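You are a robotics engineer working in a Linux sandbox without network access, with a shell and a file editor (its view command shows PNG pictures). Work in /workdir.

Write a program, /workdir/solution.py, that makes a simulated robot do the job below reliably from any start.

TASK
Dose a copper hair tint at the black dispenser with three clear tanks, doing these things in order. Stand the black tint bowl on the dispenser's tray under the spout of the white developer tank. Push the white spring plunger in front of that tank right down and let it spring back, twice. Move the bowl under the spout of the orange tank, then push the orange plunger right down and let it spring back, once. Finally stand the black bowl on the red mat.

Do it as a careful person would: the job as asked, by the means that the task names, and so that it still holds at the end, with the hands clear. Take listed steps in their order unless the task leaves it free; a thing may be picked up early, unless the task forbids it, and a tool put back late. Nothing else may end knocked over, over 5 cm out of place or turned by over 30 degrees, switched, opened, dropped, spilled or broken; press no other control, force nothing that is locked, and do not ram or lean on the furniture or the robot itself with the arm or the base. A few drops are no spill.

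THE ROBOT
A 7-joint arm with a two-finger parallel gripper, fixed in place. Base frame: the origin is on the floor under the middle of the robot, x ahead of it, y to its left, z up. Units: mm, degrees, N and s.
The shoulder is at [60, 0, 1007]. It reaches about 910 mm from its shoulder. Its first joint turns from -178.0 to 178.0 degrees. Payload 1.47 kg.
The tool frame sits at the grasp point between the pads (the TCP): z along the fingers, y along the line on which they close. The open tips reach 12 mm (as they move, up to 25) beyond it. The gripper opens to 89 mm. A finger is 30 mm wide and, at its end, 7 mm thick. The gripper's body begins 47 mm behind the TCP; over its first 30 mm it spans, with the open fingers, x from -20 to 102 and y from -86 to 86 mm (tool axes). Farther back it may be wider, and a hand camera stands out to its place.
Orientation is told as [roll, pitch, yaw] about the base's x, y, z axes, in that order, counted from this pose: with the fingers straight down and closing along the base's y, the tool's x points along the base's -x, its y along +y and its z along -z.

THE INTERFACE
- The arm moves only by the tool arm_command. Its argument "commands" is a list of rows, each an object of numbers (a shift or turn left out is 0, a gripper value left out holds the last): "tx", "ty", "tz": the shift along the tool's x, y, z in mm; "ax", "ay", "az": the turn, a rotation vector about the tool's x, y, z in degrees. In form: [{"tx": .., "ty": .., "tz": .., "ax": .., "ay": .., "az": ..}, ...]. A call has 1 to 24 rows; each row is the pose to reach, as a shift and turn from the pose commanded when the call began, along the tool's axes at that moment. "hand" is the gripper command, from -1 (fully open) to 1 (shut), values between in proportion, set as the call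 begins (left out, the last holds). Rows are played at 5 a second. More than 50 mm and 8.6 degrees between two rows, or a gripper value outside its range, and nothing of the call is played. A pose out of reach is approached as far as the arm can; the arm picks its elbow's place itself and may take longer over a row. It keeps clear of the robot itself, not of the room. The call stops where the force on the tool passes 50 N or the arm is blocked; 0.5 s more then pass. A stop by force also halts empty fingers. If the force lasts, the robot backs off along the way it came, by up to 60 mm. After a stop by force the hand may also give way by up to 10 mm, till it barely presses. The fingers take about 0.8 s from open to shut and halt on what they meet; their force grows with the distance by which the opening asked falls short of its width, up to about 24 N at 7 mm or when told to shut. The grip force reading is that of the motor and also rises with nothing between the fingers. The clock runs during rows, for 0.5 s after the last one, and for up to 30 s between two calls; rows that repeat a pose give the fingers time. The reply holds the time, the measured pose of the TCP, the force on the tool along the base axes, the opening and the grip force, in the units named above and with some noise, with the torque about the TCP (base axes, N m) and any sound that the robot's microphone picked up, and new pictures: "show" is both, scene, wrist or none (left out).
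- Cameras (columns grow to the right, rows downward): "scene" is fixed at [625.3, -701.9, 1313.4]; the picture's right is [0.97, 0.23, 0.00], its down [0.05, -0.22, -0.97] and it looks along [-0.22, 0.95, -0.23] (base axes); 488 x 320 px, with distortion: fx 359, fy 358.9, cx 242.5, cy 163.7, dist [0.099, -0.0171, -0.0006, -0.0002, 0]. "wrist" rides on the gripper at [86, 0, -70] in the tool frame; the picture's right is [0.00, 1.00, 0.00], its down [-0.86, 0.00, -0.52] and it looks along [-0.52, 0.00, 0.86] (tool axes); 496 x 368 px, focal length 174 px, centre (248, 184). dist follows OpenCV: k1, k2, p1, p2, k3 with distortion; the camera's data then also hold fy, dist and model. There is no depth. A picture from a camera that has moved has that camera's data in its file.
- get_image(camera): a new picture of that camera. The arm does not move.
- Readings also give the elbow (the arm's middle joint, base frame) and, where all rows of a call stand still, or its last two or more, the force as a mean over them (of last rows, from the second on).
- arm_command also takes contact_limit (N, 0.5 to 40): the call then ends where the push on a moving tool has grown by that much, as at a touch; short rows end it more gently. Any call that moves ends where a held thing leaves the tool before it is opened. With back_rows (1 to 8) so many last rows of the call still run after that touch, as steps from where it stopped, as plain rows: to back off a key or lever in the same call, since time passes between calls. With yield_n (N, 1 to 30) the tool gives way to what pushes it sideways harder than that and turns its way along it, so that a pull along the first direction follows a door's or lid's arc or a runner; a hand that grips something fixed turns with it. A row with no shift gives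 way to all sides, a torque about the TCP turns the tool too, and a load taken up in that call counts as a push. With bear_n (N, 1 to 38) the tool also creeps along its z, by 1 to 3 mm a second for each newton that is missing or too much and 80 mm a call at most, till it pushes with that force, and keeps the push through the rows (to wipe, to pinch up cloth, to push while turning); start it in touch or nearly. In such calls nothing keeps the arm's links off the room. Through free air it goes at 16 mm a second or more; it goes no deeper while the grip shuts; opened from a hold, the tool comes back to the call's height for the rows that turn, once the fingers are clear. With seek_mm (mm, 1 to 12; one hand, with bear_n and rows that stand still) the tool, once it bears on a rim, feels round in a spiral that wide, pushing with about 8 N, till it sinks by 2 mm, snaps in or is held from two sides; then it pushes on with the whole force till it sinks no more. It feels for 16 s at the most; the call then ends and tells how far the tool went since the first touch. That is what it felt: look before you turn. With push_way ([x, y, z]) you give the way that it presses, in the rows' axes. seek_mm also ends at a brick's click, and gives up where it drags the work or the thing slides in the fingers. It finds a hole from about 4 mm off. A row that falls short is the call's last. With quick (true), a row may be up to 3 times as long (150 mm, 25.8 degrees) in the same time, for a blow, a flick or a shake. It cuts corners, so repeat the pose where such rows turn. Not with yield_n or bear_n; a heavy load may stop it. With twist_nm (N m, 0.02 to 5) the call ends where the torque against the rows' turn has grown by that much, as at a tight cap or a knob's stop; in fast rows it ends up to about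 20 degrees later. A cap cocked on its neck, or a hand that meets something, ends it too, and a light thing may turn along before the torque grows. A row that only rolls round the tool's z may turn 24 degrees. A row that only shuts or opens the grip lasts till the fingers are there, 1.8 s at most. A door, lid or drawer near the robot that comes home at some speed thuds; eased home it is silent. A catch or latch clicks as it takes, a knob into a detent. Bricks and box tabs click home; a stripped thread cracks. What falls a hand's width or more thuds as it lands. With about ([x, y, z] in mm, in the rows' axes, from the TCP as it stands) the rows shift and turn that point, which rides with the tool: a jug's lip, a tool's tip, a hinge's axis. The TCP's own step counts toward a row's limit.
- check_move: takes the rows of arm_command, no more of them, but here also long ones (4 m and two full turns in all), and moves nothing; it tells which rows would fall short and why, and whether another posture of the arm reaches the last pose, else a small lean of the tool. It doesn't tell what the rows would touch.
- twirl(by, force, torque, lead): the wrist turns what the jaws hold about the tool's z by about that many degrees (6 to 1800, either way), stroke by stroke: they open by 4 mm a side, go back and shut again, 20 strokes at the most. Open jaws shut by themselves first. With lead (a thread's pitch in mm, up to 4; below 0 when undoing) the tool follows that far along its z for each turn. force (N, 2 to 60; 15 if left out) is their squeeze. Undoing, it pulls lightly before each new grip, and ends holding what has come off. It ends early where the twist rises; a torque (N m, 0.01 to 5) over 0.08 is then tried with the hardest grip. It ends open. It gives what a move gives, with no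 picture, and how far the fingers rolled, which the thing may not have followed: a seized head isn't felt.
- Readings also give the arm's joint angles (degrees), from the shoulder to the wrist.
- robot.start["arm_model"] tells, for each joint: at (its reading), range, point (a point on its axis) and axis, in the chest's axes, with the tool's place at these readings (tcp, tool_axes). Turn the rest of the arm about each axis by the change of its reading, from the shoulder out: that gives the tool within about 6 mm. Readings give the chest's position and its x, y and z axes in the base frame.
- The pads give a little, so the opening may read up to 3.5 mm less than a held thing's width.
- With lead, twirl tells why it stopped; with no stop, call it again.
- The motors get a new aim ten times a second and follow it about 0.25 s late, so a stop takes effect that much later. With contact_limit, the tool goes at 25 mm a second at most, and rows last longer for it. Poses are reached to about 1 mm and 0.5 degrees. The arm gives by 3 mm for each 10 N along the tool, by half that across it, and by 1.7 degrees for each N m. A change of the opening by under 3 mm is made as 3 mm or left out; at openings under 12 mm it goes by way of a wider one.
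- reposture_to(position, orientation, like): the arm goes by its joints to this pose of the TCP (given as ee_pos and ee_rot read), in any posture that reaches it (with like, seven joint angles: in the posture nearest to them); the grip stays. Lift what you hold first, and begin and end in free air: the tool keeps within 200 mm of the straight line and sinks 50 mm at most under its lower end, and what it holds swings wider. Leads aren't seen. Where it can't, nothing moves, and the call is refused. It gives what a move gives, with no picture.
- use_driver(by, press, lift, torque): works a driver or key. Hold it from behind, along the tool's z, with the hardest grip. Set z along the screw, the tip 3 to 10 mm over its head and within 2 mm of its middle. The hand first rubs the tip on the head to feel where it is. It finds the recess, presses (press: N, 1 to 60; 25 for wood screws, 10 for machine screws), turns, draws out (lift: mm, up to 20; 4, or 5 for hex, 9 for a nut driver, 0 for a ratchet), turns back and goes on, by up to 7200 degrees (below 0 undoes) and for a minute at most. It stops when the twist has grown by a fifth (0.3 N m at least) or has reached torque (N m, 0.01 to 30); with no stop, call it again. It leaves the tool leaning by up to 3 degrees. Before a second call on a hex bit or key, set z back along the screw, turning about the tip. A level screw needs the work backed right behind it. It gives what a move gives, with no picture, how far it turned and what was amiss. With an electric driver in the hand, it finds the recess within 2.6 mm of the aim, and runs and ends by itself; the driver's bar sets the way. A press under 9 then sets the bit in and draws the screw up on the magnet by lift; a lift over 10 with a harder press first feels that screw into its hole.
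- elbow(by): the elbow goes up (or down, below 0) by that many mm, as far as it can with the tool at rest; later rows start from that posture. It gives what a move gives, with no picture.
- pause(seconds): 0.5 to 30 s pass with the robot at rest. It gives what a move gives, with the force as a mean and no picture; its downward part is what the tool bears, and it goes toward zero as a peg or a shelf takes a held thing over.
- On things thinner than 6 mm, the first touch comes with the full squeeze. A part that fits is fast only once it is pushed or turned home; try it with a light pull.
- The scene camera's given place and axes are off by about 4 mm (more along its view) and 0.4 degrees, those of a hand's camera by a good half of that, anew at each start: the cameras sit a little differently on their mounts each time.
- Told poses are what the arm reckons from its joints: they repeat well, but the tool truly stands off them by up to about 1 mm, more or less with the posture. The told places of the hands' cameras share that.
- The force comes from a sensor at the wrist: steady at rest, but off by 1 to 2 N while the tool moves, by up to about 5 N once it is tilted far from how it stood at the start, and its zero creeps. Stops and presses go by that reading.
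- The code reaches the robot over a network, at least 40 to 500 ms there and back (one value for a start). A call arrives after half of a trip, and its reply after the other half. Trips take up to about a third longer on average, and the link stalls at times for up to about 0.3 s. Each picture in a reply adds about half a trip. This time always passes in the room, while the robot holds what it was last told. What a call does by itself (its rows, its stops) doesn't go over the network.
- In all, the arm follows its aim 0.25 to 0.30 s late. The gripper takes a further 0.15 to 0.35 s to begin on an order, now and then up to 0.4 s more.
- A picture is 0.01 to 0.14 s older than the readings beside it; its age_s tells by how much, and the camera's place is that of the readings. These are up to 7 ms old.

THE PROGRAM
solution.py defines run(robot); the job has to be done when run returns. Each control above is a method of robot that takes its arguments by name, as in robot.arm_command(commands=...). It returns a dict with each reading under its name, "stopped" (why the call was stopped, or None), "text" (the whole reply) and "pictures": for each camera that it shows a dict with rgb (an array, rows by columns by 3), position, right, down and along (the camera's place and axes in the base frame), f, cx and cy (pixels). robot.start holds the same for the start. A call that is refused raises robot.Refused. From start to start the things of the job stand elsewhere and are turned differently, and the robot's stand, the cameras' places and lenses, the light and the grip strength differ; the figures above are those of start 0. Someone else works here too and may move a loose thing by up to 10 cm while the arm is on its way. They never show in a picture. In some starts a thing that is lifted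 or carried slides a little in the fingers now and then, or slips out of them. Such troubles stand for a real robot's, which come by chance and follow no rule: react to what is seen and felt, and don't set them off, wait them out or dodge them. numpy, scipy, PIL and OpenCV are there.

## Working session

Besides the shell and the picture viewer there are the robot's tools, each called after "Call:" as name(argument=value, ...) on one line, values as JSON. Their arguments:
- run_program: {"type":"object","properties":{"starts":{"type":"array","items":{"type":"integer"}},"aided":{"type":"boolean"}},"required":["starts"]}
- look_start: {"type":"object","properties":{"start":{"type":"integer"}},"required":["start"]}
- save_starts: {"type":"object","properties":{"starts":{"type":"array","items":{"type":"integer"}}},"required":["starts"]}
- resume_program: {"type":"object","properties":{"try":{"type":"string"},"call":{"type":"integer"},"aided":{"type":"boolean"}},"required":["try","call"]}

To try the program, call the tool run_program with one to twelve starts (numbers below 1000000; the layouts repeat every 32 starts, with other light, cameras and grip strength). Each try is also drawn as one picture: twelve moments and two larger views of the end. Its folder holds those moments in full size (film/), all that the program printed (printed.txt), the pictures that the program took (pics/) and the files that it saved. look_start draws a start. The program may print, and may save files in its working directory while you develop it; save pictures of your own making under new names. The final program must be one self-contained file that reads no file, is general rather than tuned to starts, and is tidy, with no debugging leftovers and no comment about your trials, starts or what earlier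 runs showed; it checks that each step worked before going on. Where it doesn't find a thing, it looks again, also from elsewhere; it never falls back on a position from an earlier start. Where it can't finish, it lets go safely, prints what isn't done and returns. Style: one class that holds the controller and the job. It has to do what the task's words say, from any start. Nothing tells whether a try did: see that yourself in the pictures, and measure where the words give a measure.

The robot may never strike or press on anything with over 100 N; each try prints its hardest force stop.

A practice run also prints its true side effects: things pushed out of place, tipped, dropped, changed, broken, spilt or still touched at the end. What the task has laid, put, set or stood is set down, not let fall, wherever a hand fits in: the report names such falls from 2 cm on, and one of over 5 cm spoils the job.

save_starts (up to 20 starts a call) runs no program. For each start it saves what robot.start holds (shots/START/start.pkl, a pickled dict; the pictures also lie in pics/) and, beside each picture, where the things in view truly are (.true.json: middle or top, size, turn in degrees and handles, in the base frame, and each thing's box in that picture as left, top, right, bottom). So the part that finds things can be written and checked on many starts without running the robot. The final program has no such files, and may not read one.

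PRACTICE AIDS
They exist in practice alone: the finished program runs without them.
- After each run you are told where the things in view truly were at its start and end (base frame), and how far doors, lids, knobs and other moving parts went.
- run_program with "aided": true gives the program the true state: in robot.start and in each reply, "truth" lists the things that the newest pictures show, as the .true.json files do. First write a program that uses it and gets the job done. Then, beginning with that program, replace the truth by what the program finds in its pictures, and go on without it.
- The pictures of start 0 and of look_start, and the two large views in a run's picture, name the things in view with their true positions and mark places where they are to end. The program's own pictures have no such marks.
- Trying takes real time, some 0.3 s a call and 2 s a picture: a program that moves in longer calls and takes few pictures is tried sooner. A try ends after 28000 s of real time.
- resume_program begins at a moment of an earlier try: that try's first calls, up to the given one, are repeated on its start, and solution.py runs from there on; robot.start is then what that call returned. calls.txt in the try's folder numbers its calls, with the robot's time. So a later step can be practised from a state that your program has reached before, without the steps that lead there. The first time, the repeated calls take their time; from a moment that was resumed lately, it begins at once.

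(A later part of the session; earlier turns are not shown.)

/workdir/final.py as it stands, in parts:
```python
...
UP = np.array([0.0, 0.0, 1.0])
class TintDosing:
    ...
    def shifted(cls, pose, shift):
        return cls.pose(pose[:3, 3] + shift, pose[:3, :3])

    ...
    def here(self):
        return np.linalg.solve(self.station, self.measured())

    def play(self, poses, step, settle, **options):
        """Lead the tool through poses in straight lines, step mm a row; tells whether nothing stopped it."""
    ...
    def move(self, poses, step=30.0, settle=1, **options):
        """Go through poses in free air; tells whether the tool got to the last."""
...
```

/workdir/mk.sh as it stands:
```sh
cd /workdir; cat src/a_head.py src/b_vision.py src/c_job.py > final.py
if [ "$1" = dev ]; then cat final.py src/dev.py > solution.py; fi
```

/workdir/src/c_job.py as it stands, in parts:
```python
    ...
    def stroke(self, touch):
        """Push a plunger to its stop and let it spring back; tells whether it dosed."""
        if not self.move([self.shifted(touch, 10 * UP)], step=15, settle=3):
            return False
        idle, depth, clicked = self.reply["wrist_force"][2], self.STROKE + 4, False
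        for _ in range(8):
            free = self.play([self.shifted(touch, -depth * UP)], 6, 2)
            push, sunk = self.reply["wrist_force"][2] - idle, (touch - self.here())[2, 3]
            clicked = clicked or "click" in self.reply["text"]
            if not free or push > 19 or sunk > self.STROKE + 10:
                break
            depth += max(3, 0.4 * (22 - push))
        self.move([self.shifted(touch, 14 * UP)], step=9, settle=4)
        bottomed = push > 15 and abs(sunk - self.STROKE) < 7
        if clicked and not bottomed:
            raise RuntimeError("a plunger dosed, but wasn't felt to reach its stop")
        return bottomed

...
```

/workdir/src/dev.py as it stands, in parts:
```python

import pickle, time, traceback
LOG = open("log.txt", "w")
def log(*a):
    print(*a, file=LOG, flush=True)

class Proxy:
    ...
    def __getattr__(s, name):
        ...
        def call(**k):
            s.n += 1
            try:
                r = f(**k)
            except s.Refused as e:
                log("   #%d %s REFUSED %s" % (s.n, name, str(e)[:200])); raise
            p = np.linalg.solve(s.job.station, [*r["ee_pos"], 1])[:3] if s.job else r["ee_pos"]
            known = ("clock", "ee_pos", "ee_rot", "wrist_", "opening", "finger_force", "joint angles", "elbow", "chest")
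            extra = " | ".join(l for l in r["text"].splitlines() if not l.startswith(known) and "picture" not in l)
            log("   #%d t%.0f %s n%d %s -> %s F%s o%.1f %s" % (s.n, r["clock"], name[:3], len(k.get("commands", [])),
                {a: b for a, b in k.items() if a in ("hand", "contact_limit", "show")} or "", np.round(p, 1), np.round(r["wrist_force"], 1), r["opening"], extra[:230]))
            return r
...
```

View /workdir/runs/006_start64/film.png

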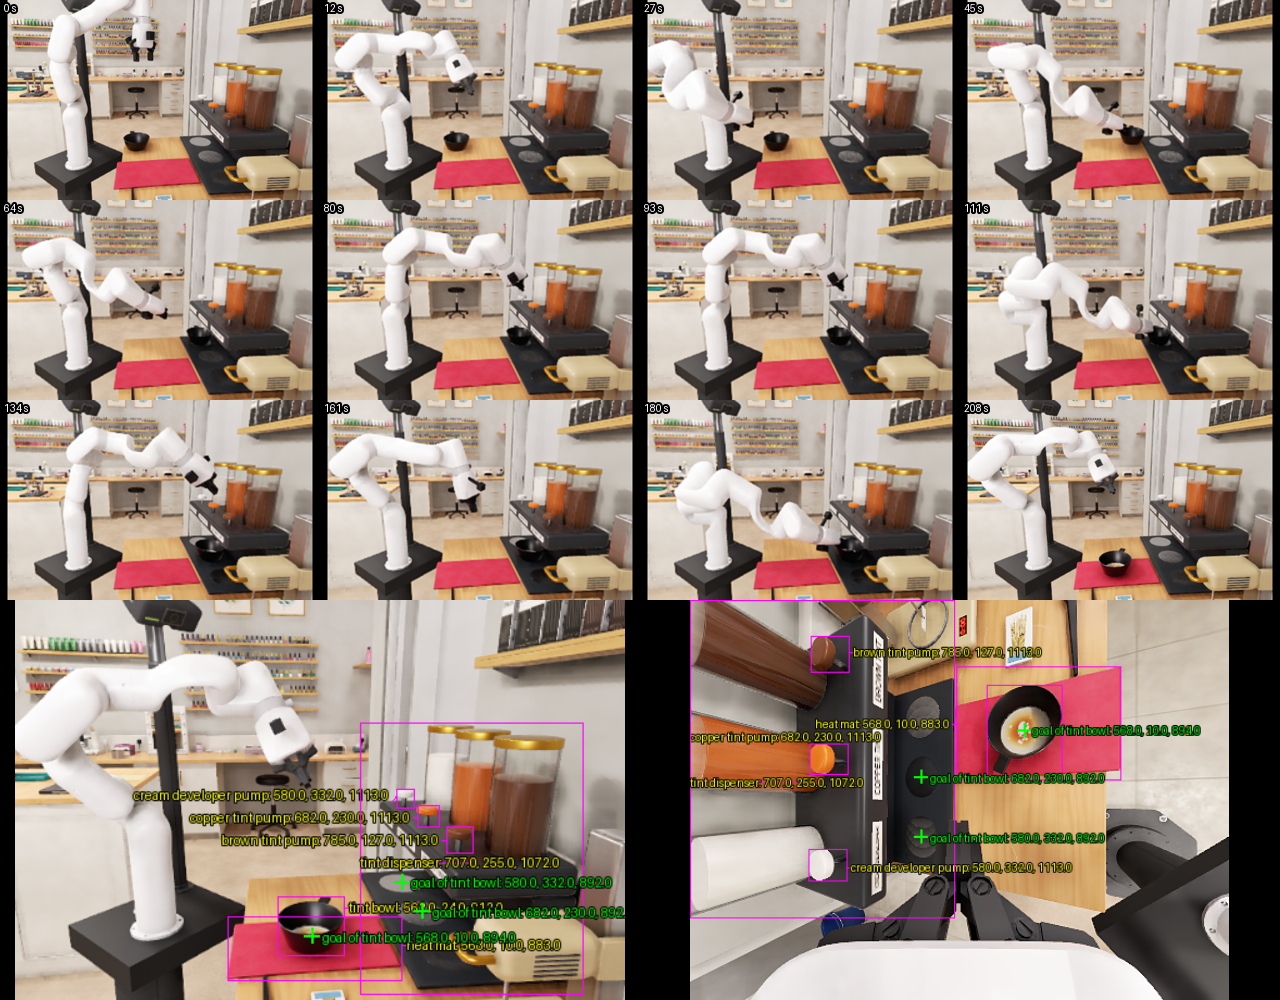

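```bash
cd /workdir; cut -c1-210 runs/006_start64/log.txt
```

```text
   #1 t1 arm n1 {'show': 'both'} -> [ 322.2  222.6 1279.9] F[ 0.1 -0.1  0. ] o88.8 mean force: [-0.01, 0.0, 0.0] | joints allow a turn about the tool's z of: [320.0, -40.0]
disp match 0.78 [588. 312.] -45.0
disp match 0.61 [732. 468.] -135.0
   #2 t4 arm n6 {'hand': 1.0} -> [-124.8 -251.2 1279.9] F[ 0.1  0.1 -0.1] o0.0 mean force: [0.01, 0.01, -0.02] | joints allow a turn about the tool's z of: [320.0, -40.0]
   #3 t6 rep n0  -> [ -65.8 -233.3 1252.8] F[0.3 0.3 0.8] o0.0 
   #4 t8 rep n0  -> [ -11.3 -228.1 1225.5] F[ 0.7  0.3 -0.3] o0.0 
   #5 t10 rep n0  -> [  30.5 -230.2 1197.9] F[ 0.5  0.3 -0.2] o0.0 
   #6 t12 rep n0  -> [  53.4 -236.1 1166.1] F[ 0.3  0.2 -0.1] o0.0 
go 24 10 0.3s [ 29. -37.  -3. 132. -29.  55.  89.]
   #7 t13 arm n1 {'show': 'wrist'} -> [  53.2 -236.2 1165.9] F[0.5 0.2 0. ] o0.0 mean force: [0.56, 0.1, -0.02] | joints allow a turn about the tool's z of: [110.0, -290.0]
disp match 0.93 [586. 335.] -47.0
   #8 t16 rep n0  -> [  75.3 -255.8 1152.8] F[0.8 0.  0. ] o0.0 
   #9 t18 rep n0  -> [  65.9 -257.2 1152.7] F[ 0.1 -0.3  0.4] o0.0 
   #10 t20 rep n0  -> [  58.4 -254.5 1169.9] F[ 0.  -0.5  0.2] o0.0 
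go 24 2 0.3s [  36.  -38.  -26.  128.   18.   60. -104.]
   #11 t20 arm n1 {'show': 'wrist'} -> [  58.4 -254.3 1170. ] F[-0.1 -0.4  0.2] o0.0 mean force: [0.09, -0.32, 0.3] | joints allow a turn about the tool's z of: [300.0, -130.0]
disp match 1.00 [575. 329.] -43.0
fit True [579.7 331.2] -44.93 [ 0.9 -0.5 -3.4]
mat True (array([ 220., -235.], dtype=float32), array([288., 162.]))
bowl rec4 True ['0.91@[   8. -302.]', '0.37@[268. -58.]'] [   5.4 -303.3  880. ] -74 was None None
bowl rec5 True ['0.92@[   8. -302.]', '0.44@[250. -56.]'] [   6.4 -304.   880. ] -76 was [   5.4 -303.3  880. ] -74
== carry to [  0.  -4. 892.] 85
   #12 t27 rep n0  -> [  73.1 -412.1 1029.7] F[-0.4 -0.5  0.5] o0.0 
go 85 25 1.8s [  34.  -28.  -60.  131.   23.   95. -142.]
   #13 t29 arm n6 {'hand': 0.2359550561797753} -> [  73.  -411.9 1029.7] F[-0.5 -0.5  0.7] o34.1 mean force: [-0.4, -0.63, 0.72] | joints allow a turn about the tool's z of: [330.0, -100.0]
   #14 t30 arm n1 {'show': 'wrist'} -> [  73.  -411.9 1029.7] F[-0.6 -0.6  0.8] o34.1 mean force: [-0.43, -0.63, 0.75] | joints allow a turn about the tool's z of: [330.0, -100.0]
bowl rec6 True ['0.82@[   8. -304.]', '0.26@[ 6. 20.]'] [   5.7 -301.8  880. ] -74 was [   6.4 -304.   880. ] -76
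   #15 t33 arm n7  -> [  23.5 -378.5  959.9] F[-0.3 -0.5  0.7] o34.1 joints allow a turn about the tool's z of: [330.0, -100.0]
   #16 t34 arm n1 {'show': 'wrist'} -> [  23.7 -378.6  960. ] F[-0.5 -0.4  0.8] o34.1 mean force: [-0.46, -0.44, 0.8] | joints allow a turn about the tool's z of: [330.0, -100.0]
bowl rec7 True ['0.81@[   6. -304.]', '0.29@[  6. -18.]'] [   6.3 -302.2  880. ] -76 was [   5.7 -301.8  880. ] -74
   #17 t38 arm n9 {'contact_limit': 5} -> [ -12.3 -356.6  931.2] F[-0.3 -0.3  0.5] o34.1 joints allow a turn about the tool's z of: [330.0, -100.0]
reach True
   #18 t40 arm n6 {'hand': 1.0} -> [ -12.3 -356.6  931.2] F[-0.4 -0.3  0.7] o8.5 mean force: [-0.32, -0.23, 0.59] | joints allow a turn about the tool's z of: [330.0, -100.0]
   #19 t42 arm n5  -> [ -12.3 -356.6  951.4] F[-0.3 -0.5  0. ] o8.5 joints allow a turn about the tool's z of: [330.0, -100.0]
   #20 t45 arm n15  -> [ -36.2 -179.3  949.8] F[-0.2 -0.9  0.1] o8.5 joints allow a turn about the tool's z of: [310.0, -130.0]
   #21 t51 arm n15 {'contact_limit': 5} -> [-37.3 -48.6 949.5] F[-0.4 -0.7  0.4] o8.5 joints allow a turn about the tool's z of: [310.0, -30.0]
   #22 t53 arm n8 {'contact_limit': 3} -> [-37.6 -48.6 943. ] F[-0.3 -0.4  1. ] o8.5 joints allow a turn about the tool's z of: [310.0, -30.0] | stopped in row 6: the force on the tool changed by as much as was
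   #23 t56 arm n6 {'hand': 0.2359550561797753} -> [-37.6 -48.6 943. ] F[-0.3 -0.6  0.7] o34.1 mean force: [-0.13, -0.63, 0.77] | joints allow a turn about the tool's z of: [310.0, -30.0]
   #24 t57 arm n5  -> [-10.7 -82.4 971.8] F[-0.2 -0.8  0.7] o34.1 joints allow a turn about the tool's z of: [310.0, -40.0]
   #25 t60 arm n9  -> [  24.9 -182.6 1043.3] F[-0.4 -0.5  0.5] o34.1 joints allow a turn about the tool's z of: [300.0, -130.0]
   #26 t60 arm n1 {'show': 'wrist'} -> [  24.8 -182.6 1043.1] F[-0.4 -0.2  0.6] o34.1 mean force: [-0.35, -0.23, 0.55] | joints allow a turn about the tool's z of: [300.0, -130.0]
bowl rec8 True ['0.20@[ 86. -84.]', '0.74@[-2. -2.]'] [ -2.   -3.6 892. ] -96 was [ -1.4  -3.7 892. ] -95.95827056315348
== press 0 2
   #27 t64 arm n6 {'hand': 1.0} -> [  24.8 -182.6 1043.1] F[-0.3 -0.5  0.6] o0.0 mean force: [-0.34, -0.21, 0.53] | joints allow a turn about the tool's z of: [300.0, -130.0]
   #28 t66 rep n0  -> [-8.0000e-01 -8.8300e+01  1.1785e+03] F[-0.7 -0.7  0.7] o0.0 
go 120 109 0.8s [  44.   -8.  -26.  104.   40.   65. -119.]
   #29 t67 arm n5  -> [-7.0000e-01 -9.0000e+00  1.1784e+03] F[-0.1 -0.2  0.1] o0.0 joints allow a turn about the tool's z of: [290.0, -50.0]
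   #30 t69 arm n5  -> [-9.0000e-01 -9.0000e+00  1.1588e+03] F[-0.3 -0.3  0.8] o0.0 mean force: [-0.27, -0.37, 0.55] | joints allow a turn about the tool's z of: [290.0, -50.0]
   #31 t71 arm n9  -> [-5.0000e-01 -9.4000e+00  1.1309e+03] F[-0.9  0.2  9.4] o0.0 mean force: [-1.11, 0.18, 9.41] | joints allow a turn about the tool's z of: [300.0, -50.0] | heard: click
   #32 t72 arm n3  -> [-7.0000e-01 -9.3000e+00  1.1268e+03] F[-1.7 -0.1 11. ] o0.0 mean force: [-1.65, 0.14, 10.74] | joints allow a turn about the tool's z of: [300.0, -50.0]
   #33 t74 arm n3  -> [-6.0000e-01 -9.3000e+00  1.1233e+03] F[-1.8  0.5 12.1] o0.0 mean force: [-1.81, 0.35, 11.94] | joints allow a turn about the tool's z of: [300.0, -50.0]
   #34 t75 arm n3  -> [-7.0000e-01 -9.5000e+00  1.1228e+03] F[-2.7  0.1 16.6] o0.0 mean force: [-2.83, -0.02, 16.49] | joints allow a turn about the tool's z of: [300.0, -50.0]
   #35 t76 arm n3  -> [-6.0000e-01 -9.6000e+00  1.1228e+03] F[-3.   0.  18.7] o0.0 mean force: [-2.99, -0.02, 18.82] | joints allow a turn about the tool's z of: [300.0, -50.0]
   #36 t77 arm n3  -> [-6.0000e-01 -9.7000e+00  1.1227e+03] F[-3.4  0.  21.9] o0.0 mean force: [-3.6, 0.07, 21.99] | joints allow a turn about the tool's z of: [300.0, -50.0]
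   #37 t80 arm n11  -> [-5.0000e-01 -9.4000e+00  1.1627e+03] F[-0.4 -0.1  0.4] o0.0 mean force: [-0.41, -0.01, 0.42] | joints allow a turn about the tool's z of: [290.0, -50.0]
stroke True
   #38 t82 arm n4  -> [-2.0000e-01 -9.2000e+00  1.1592e+03] F[-0.2  0.   0.9] o0.0 mean force: [-0.28, 0.11, 0.78] | joints allow a turn about the tool's z of: [290.0, -50.0]
   #39 t84 arm n9  -> [-4.0000e-01 -9.2000e+00  1.1309e+03] F[-0.6  0.2  9.3] o0.0 mean force: [-0.6, -0.03, 9.34] | joints allow a turn about the tool's z of: [300.0, -50.0] | heard: click
   #40 t85 arm n3  -> [-3.0000e-01 -9.4000e+00  1.1273e+03] F[-0.8  0.1 11.3] o0.0 mean force: [-0.93, 0.05, 10.78] | joints allow a turn about the tool's z of: [300.0, -50.0]
   #41 t86 arm n3  -> [-4.0000e-01 -9.6000e+00  1.1237e+03] F[-1.3 -0.1 11.7] o0.0 mean force: [-1.31, -0.21, 11.84] | joints allow a turn about the tool's z of: [300.0, -50.0]
   #42 t88 arm n3  -> [-2.0000e-01 -9.7000e+00  1.1229e+03] F[-2.4 -0.3 15.8] o0.0 mean force: [-2.42, -0.36, 15.68] | joints allow a turn about the tool's z of: [300.0, -50.0]
   #43 t89 arm n3  -> [-2.0000e-01 -9.8000e+00  1.1228e+03] F[-2.6 -0.1 18.3] o0.0 mean force: [-2.74, -0.28, 18.38] | joints allow a turn about the tool's z of: [300.0, -50.0]
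   #44 t90 arm n3  -> [-2.0000e-01 -9.9000e+00  1.1227e+03] F[-3.2 -0.2 21.6] o0.0 mean force: [-3.28, -0.34, 21.59] | joints allow a turn about the tool's z of: [300.0, -50.0]
   #45 t93 arm n11  -> [-7.0000e-01 -9.4000e+00  1.1629e+03] F[-0.2 -0.2  0. ] o0.0 mean force: [-0.27, -0.15, 0.11] | joints allow a turn about the tool's z of: [290.0, -50.0]
stroke True
   #46 t94 arm n5  -> [-1.1000e+00 -8.9200e+01  1.1794e+03] F[-0.1 -0.4  0.7] o0.0 joints allow a turn about the tool's z of: [290.0, -60.0]
pressed 2
== carry to [145.  -4. 892.] 32
   #47 t97 rep n0  -> [  42.7 -137.5 1128. ] F[-0.3 -0.4  0.5] o0.0 
   #48 t98 rep n0  -> [  59.  -176.9 1036.1] F[-0.5 -0.8  0.7] o0.0 
go 32 13 0.9s [  96.  -21.  -93.  120.   45.   71. -131.]
   #49 t101 arm n6 {'hand': 0.2359550561797753} -> [  59.  -176.9 1035.9] F[-0.1 -0.4  0.5] o34.1 mean force: [-0.13, -0.48, 0.8] | joints allow a turn about the tool's z of: [310.0, -110.0]
   #50 t102 arm n1 {'show': 'wrist'} -> [  59.  -176.9 1035.9] F[-0.1 -0.4  0.7] o34.1 mean force: [-0.13, -0.49, 0.77] | joints allow a turn about the tool's z of: [310.0, -110.0]
bowl rec9 True ['0.21@[ -48. -348.]', '0.69@[ 0. -6.]'] [ -1.3  -5.8 892. ] -96 was [ -2.   -3.6 892. ] -96
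   #51 t104 arm n9  -> [  9.4 -84.6 966. ] F[-0.1 -0.7  0.5] o34.1 joints allow a turn about the tool's z of: [310.0, -110.0]
   #52 t105 arm n1 {'show': 'wrist'} -> [  9.6 -84.9 966. ] F[-0.2 -0.4  0.7] o34.1 mean force: [-0.2, -0.51, 0.62] | joints allow a turn about the tool's z of: [310.0, -110.0]
bowl rec10 True ['0.14@[  12. -122.]', '0.63@[-2. -4.]'] [ -1.4  -6.1 892. ] -98 was [ -1.3  -5.8 892. ] -96
   #53 t109 arm n9 {'contact_limit': 5} -> [-27.2 -57.5 942.4] F[-0.1 -0.7  0.7] o34.1 joints allow a turn about the tool's z of: [310.0, -110.0]
reach True
   #54 t111 arm n6 {'hand': 1.0} -> [-27.  -57.3 942.7] F[ 0.3 -0.5  1. ] o8.5 mean force: [0.19, -0.49, 0.8] | joints allow a turn about the tool's z of: [310.0, -110.0]
   #55 t112 arm n3  -> [-27.2 -57.3 950.2] F[-0.3 -0.4  0.2] o8.1 joints allow a turn about the tool's z of: [310.0, -110.0]
   #56 t116 arm n13  -> [104.2 -69.4 950.9] F[-0.4 -0.7 -0.2] o8.1 joints allow a turn about the tool's z of: [310.0, -120.0]
   #57 t118 arm n4 {'contact_limit': 5} -> [103.4 -43.3 950.5] F[-0.1 -0.1  0. ] o8.1 joints allow a turn about the tool's z of: [310.0, -120.0]
   #58 t119 arm n9 {'contact_limit': 3} -> [103.  -43.5 944. ] F[-0.7 -0.6  0.8] o8.1 joints allow a turn about the tool's z of: [310.0, -120.0] | stopped in row 6: the force on the tool changed by as much as w
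   #59 t122 arm n6 {'hand': 0.2359550561797753} -> [104.2 -43.1 944. ] F[-0.2 -0.1  0.6] o34.1 mean force: [-0.29, -0.04, 0.72] | joints allow a turn about the tool's z of: [310.0, -120.0]
   #60 t123 arm n5  -> [128.6 -82.8 967.6] F[ 0.3 -0.3  0.5] o34.1 joints allow a turn about the tool's z of: [310.0, -120.0]
   #61 t126 arm n9  -> [ 162.5 -189.9 1038.4] F[-0.1 -0.7  0.9] o34.1 joints allow a turn about the tool's z of: [310.0, -120.0]
   #62 t127 arm n1 {'show': 'wrist'} -> [ 162.2 -189.6 1038.4] F[-0.2 -0.7  0.8] o34.1 mean force: [-0.16, -0.68, 0.75] | joints allow a turn about the tool's z of: [310.0, -120.0]
bowl rec11 True ['0.21@[272. -82.]', '0.62@[146.  -4.]'] [145.2  -4.9 892. ] -118 was [144.9  -4.1 892. ] -117.95969192702978
== press 1 1
   #63 t130 arm n6 {'hand': 1.0} -> [ 162.2 -189.5 1038.5] F[ 0.  -0.1  0.5] o0.0 mean force: [-0.07, -0.31, 0.59] | joints allow a turn about the tool's z of: [310.0, -120.0]
   #64 t132 rep n0  -> [ 139.1  -86.5 1178.8] F[0.4 0.2 0.2] o0.0 
go 120 101 0.4s [ 65. -10. -50. 107.  23.  42. -89.]
   #65 t134 arm n5  -> [ 139.8   -6.9 1178.9] F[-0.2  0.   0.5] o0.0 joints allow a turn about the tool's z of: [280.0, -80.0]
   #66 t135 arm n5  -> [ 139.6   -6.8 1158.7] F[ 0.1 -0.6  0.3] o0.0 mean force: [0.18, -0.63, 0.25] | joints allow a turn about the tool's z of: [280.0, -80.0]
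   #67 t138 arm n9  -> [ 139.5   -7.  1130.5] F[-0.9  0.3  9.5] o0.0 mean force: [-1.19, 0.25, 9.27] | joints allow a turn about the tool's z of: [280.0, -70.0] | heard: click
   #68 t139 arm n3  -> [ 139.5   -6.8 1126.5] F[-1.6  0.1 10.7] o0.0 mean force: [-1.66, 0.13, 10.56] | joints allow a turn about the tool's z of: [290.0, -70.0]
   #69 t140 arm n3  -> [ 139.4   -6.8 1123.3] F[-2.4  0.9 11.9] o0.0 mean force: [-2.47, 0.62, 11.8] | joints allow a turn about the tool's z of: [290.0, -70.0]
   #70 t141 arm n3  -> [ 139.4   -6.9 1123.1] F[-3.6  0.7 15.8] o0.0 mean force: [-3.59, 0.49, 15.93] | joints allow a turn about the tool's z of: [290.0, -70.0]
   #71 t142 arm n3  -> [ 139.4   -7.  1123. ] F[-4.1  0.6 19.6] o0.0 mean force: [-4.31, 0.5, 19.44] | joints allow a turn about the tool's z of: [290.0, -70.0]
   #72 t145 arm n11  -> [ 139.3   -6.8 1162.5] F[-0.1 -0.3  0.3] o0.0 mean force: [-0.01, -0.3, 0.24] | joints allow a turn about the tool's z of: [280.0, -80.0]
stroke True
   #73 t147 arm n5  -> [ 139.7  -86.9 1178.9] F[ 0.4 -0.3  0.3] o0.0 joints allow a turn about the tool's z of: [270.0, -130.0]
pressed 1
   #74 t149 rep n0  -> [  73.2 -130.3 1148.1] F[0.2 0.5 0.1] o0.0 
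   #75 t151 rep n0  -> [  45.5 -185.2 1139.5] F[ 0.3  0.3 -0.3] o0.0 
   #76 t153 rep n0  -> [  53.8 -235.5 1165.4] F[ 0.5  0.  -0.2] o0.0 
go 24 10 0.2s [ 58. -39. -19. 129. -46.  66. 103.]
   #77 t154 arm n1 {'show': 'wrist'} -> [  54.  -235.6 1165.5] F[ 0.4  0.2 -0.2] o0.0 mean force: [0.47, 0.09, -0.15] | joints allow a turn about the tool's z of: [110.0, -290.0]
mat True (array([ 220., -236.], dtype=float32), array([285., 162.]))
bowl rec13 True ['0.25@[ -22. -390.]', '0.59@[144.  -8.]'] [144.4  -4.8 892. ] -112 was [145.2  -4.9 892. ] -118
== carry to [ 220.  -236.5  887. ] 200
   #78 t161 rep n0  -> [  56.6 -230.5 1088.2] F[-0.1  0.  -0.1] o0.0 
   #79 t163 rep n0  -> [  60.5 -218.1 1047.5] F[-0.3 -0.4  0.2] o0.0 
   #80 t165 rep n0  -> [  93.3 -200.4 1033.6] F[-0.3 -0.2  0.5] o0.0 
   #81 t166 rep n0  -> [ 167.3 -189.8 1036.5] F[-0.4 -0.8  0.5] o0.0 
go 200 68 4.1s [  93.  -27.  -98.  117.   42.   62. -125.]
   #82 t169 arm n6 {'hand': 0.2359550561797753} -> [ 167.4 -189.9 1036.5] F[-0.5 -0.8  0.6] o34.1 mean force: [-0.4, -0.89, 0.46] | joints allow a turn about the tool's z of: [310.0, -120.0]
   #83 t170 arm n1 {'show': 'wrist'} -> [ 167.4 -189.9 1036.5] F[-0.5 -1.   0.6] o34.1 mean force: [-0.4, -0.91, 0.44] | joints allow a turn about the tool's z of: [310.0, -120.0]
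bowl rec14 True ['0.20@[232. -82.]', '0.62@[146.  -6.]'] [145.1  -4.3 892. ] -118 was [144.4  -4.8 892. ] -112
   #84 t173 arm n9  -> [131.5 -82.7 966.5] F[-0.3 -0.8  0.7] o34.1 joints allow a turn about the tool's z of: [310.0, -120.0]
   #85 t174 arm n1 {'show': 'wrist'} -> [131.5 -83.  966.4] F[-0.2 -0.8  0.6] o34.1 mean force: [-0.24, -0.85, 0.64] | joints allow a turn about the tool's z of: [310.0, -120.0]
bowl rec15 True ['0.17@[ 120. -116.]', '0.59@[144.  -2.]'] [144.6  -4.3 892. ] -122 was [145.1  -4.3 892. ] -118
   #86 t177 arm n9 {'contact_limit': 5} -> [104.4 -45.7 943.3] F[-0.2 -0.2  1. ] o34.1 joints allow a turn about the tool's z of: [310.0, -120.0]
reach True
   #87 t180 arm n6 {'hand': 1.0} -> [104.4 -45.6 943.6] F[ 0.7 -0.2  2.1] o8.1 mean force: [0.47, -0.29, 1.48] | joints allow a turn about the tool's z of: [310.0, -120.0]
   #88 t181 arm n3  -> [105.4 -45.  951.4] F[-0.1 -0.4 -0.3] o8.1 joints allow a turn about the tool's z of: [310.0, -120.0]
   #89 t186 arm n21  -> [ 180.8 -277.3  951.1] F[-0.2 -0.2 -0.1] o8.1 joints allow a turn about the tool's z of: [320.0, -100.0]
   #90 t187 arm n2 {'contact_limit': 5} -> [ 180.7 -277.2  951.1] F[-0.4 -0.4  0. ] o8.1 mean force: [-0.22, -0.29, -0.03] | joints allow a turn about the tool's z of: [320.0, -100.0]
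   #91 t189 arm n11 {'contact_limit': 3} -> [ 180.5 -277.1  938.6] F[-0.1 -0.4  1.4] o8.1 joints allow a turn about the tool's z of: [320.0, -100.0] | stopped in row 9: the force on the tool changed by as much 
   #92 t191 arm n6 {'hand': 0.2359550561797753} -> [ 180.5 -277.1  938.6] F[-0.5 -0.3  0.9] o34.1 mean force: [-0.33, -0.48, 0.79] | joints allow a turn about the tool's z of: [320.0, -100.0]
   #93 t193 arm n5  -> [ 207.1 -315.1  962.6] F[-0.1 -0.2  0.4] o34.1 joints allow a turn about the tool's z of: [320.0, -100.0]
   #94 t195 arm n7  -> [ 243.1 -366.2 1032.6] F[-0.2 -0.6  0.7] o34.1 joints allow a turn about the tool's z of: [320.0, -100.0]
   #95 t196 arm n1 {'show': 'wrist'} -> [ 243.1 -366.  1032.5] F[ 0.  -0.6  0.5] o34.1 mean force: [-0.26, -0.69, 0.5] | joints allow a turn about the tool's z of: [320.0, -100.0]
bowl rec16 True ['0.68@[ 218. -232.]', '0.40@[  54. -100.]'] [ 219.5 -237.3  887. ] -116 was [ 220.8 -236.1  887. ] -122.04396730444235
   #96 t199 arm n6 {'hand': 1.0} -> [ 243.  -366.  1032.5] F[-0.2 -0.8  0.5] o0.0 mean force: [-0.25, -0.7, 0.51] | joints allow a turn about the tool's z of: [320.0, -100.0]
   #97 t201 rep n0  -> [ 168.9 -325.3 1025.2] F[-0.5 -0.4  0.6] o0.0 
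   #98 t203 rep n0  -> [ 125.8 -298.8 1038.4] F[-0.3 -0.5  0.2] o0.0 
   #99 t205 rep n0  -> [  97.2 -268.3 1084.6] F[-0.1 -0.1  0. ] o0.0 
   #100 t207 rep n0  -> [  50.7 -235.1 1166.7] F[ 0.4 -0.1  0. ] o0.0 
go 24 10 0.3s [ 66. -41. -23. 129. -50.  70. 107.]
   #101 t208 arm n1 {'show': 'wrist'} -> [  51.  -235.2 1166.8] F[ 0.1  0.2 -0.1] o0.0 mean force: [0.27, -0.05, -0.01] | joints allow a turn about the tool's z of: [110.0, -290.0]
mat True (array([ 220., -238.], dtype=float32), array([288., 162.]))
bowl rec18 True ['0.90@[ 222. -238.]', '0.39@[264. -56.]'] [ 222.4 -237.5  887. ] -116 was [ 219.5 -237.3  887. ] -116
holds [(33, 1, 55), (16, 1, 62), (27, 1, 62), (38, 1, 62), (50, 1, 62), (-34, -1, 48), (-33, -1, 55), (-42, -1, 55), (-16, -1, 62), (-27, -1, 62), (-38, -1, 62), (-50, -1, 62)]
```

```bash
cd /workdir; python - <<'EOF'
p='src/c_job.py';s=open(p).read()
old=s[s.index("        idle, depth, clicked = "):s.index("        if clicked and not bottomed")]
new='''        idle, sunk, clicked = self.reply["wrist_force"][2], 0.0, False
        for depth in self.STROKE + np.arange(8, 40, 5):
            free = self.play([self.shifted(touch, -depth * UP)], 6, 2)
            push, last, sunk = self.reply["wrist_force"][2] - idle, sunk, (touch - self.here())[2, 3]
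            clicked = clicked or "click" in self.reply["text"]
            stalled = sunk - last < 1.5 and push > 12
            if stalled or not free or push > 35 or sunk > self.STROKE + 12:
                break
        self.move([self.shifted(touch, 14 * UP)], step=9, settle=4)
        bottomed = stalled and sunk > self.STROKE - 5
'''
s=s.replace(old,new);open(p,'w').write(s)
p='src/dev.py';s=open(p).read()
s=s.replace('"elbow", "chest")','"elbow", "chest", "mean force", "joints allow")')
s=s.replace("import pickle, time, traceback","import pickle, time, traceback\nnp.set_printoptions(suppress=True)")
open(p,'w').write(s)
EOF
sh mk.sh dev
cat > lg.py <<'EOF'
import sys,glob,re,os
for d in sorted(glob.glob('runs/%s_start*'%sys.argv[1]),key=lambda d:int(d.split('start')[1])):
    L=open(d+'/log.txt').read().splitlines();out=[]
    sc=[];
    for i,l in enumerate(L):
        if l.startswith('== carry'): out.append('C')
        elif l.startswith('== press'): out.append('P')
        elif l.startswith('stroke'): out.append('s' if 'True' in l else 'STROKEFAIL')
        elif l.startswith('reach False'): out.append('REACHFAIL')
        elif l.startswith('fit False'): out.append('FITFAIL')
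        elif l.startswith('mat False'): out.append('nomat')
        elif l.startswith('go') and 'None' in l: out.append('NOGO')
        elif l.startswith('bowl'):
            m=re.match(r"bowl (rec\d+) (\w+) \['([\d.]+)@.*?', '([\d.]+)@.*?'\] (None|\[.*?\]) (\S+) was (None|\[.*?\]) (\S+)",l)
            if m[2]=='False': out.append('nobowl(%s %s %s)'%(m[1],m[3],m[4]))
            else:
                sc.append(max(float(m[3]),float(m[4])))
                if m[7]!='None':
                    a,b=[[float(x) for x in m[k][1:-1].split()] for k in (5,7)]
                    e=((a[0]-b[0])**2+(a[1]-b[1])**2)**.5;te=abs((float(m[6])-float(m[8])+180)%360-180)
                    if e>5 or te>15: out.append('moved(%s %.0fmm %.0fdeg)'%(m[1],e,te))
        elif 'REFUSED' in l: out.append('REFUSED'+l.split()[0])
        elif l.startswith('   #'):
            ex=re.search(r' o[\d.]+ (.*)',l)[1]
            if ex and ex!='heard: click' and not("'contact_limit': 3" in l and 'changed by as much' in ex and 'heard' not in ex): out.append('<%s %s>'%(l.split()[0],ex[:70]))
            if "'contact_limit': 3" in l and not ex: out.append('<%s no touch>'%l.split()[0])
    print(d.split('start')[1],' '.join(out),'| min %.2f'%min(sc or [0]),open(d+'/printed.txt').read().splitlines()[-1])
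EOF
```

```text
(no output)
```

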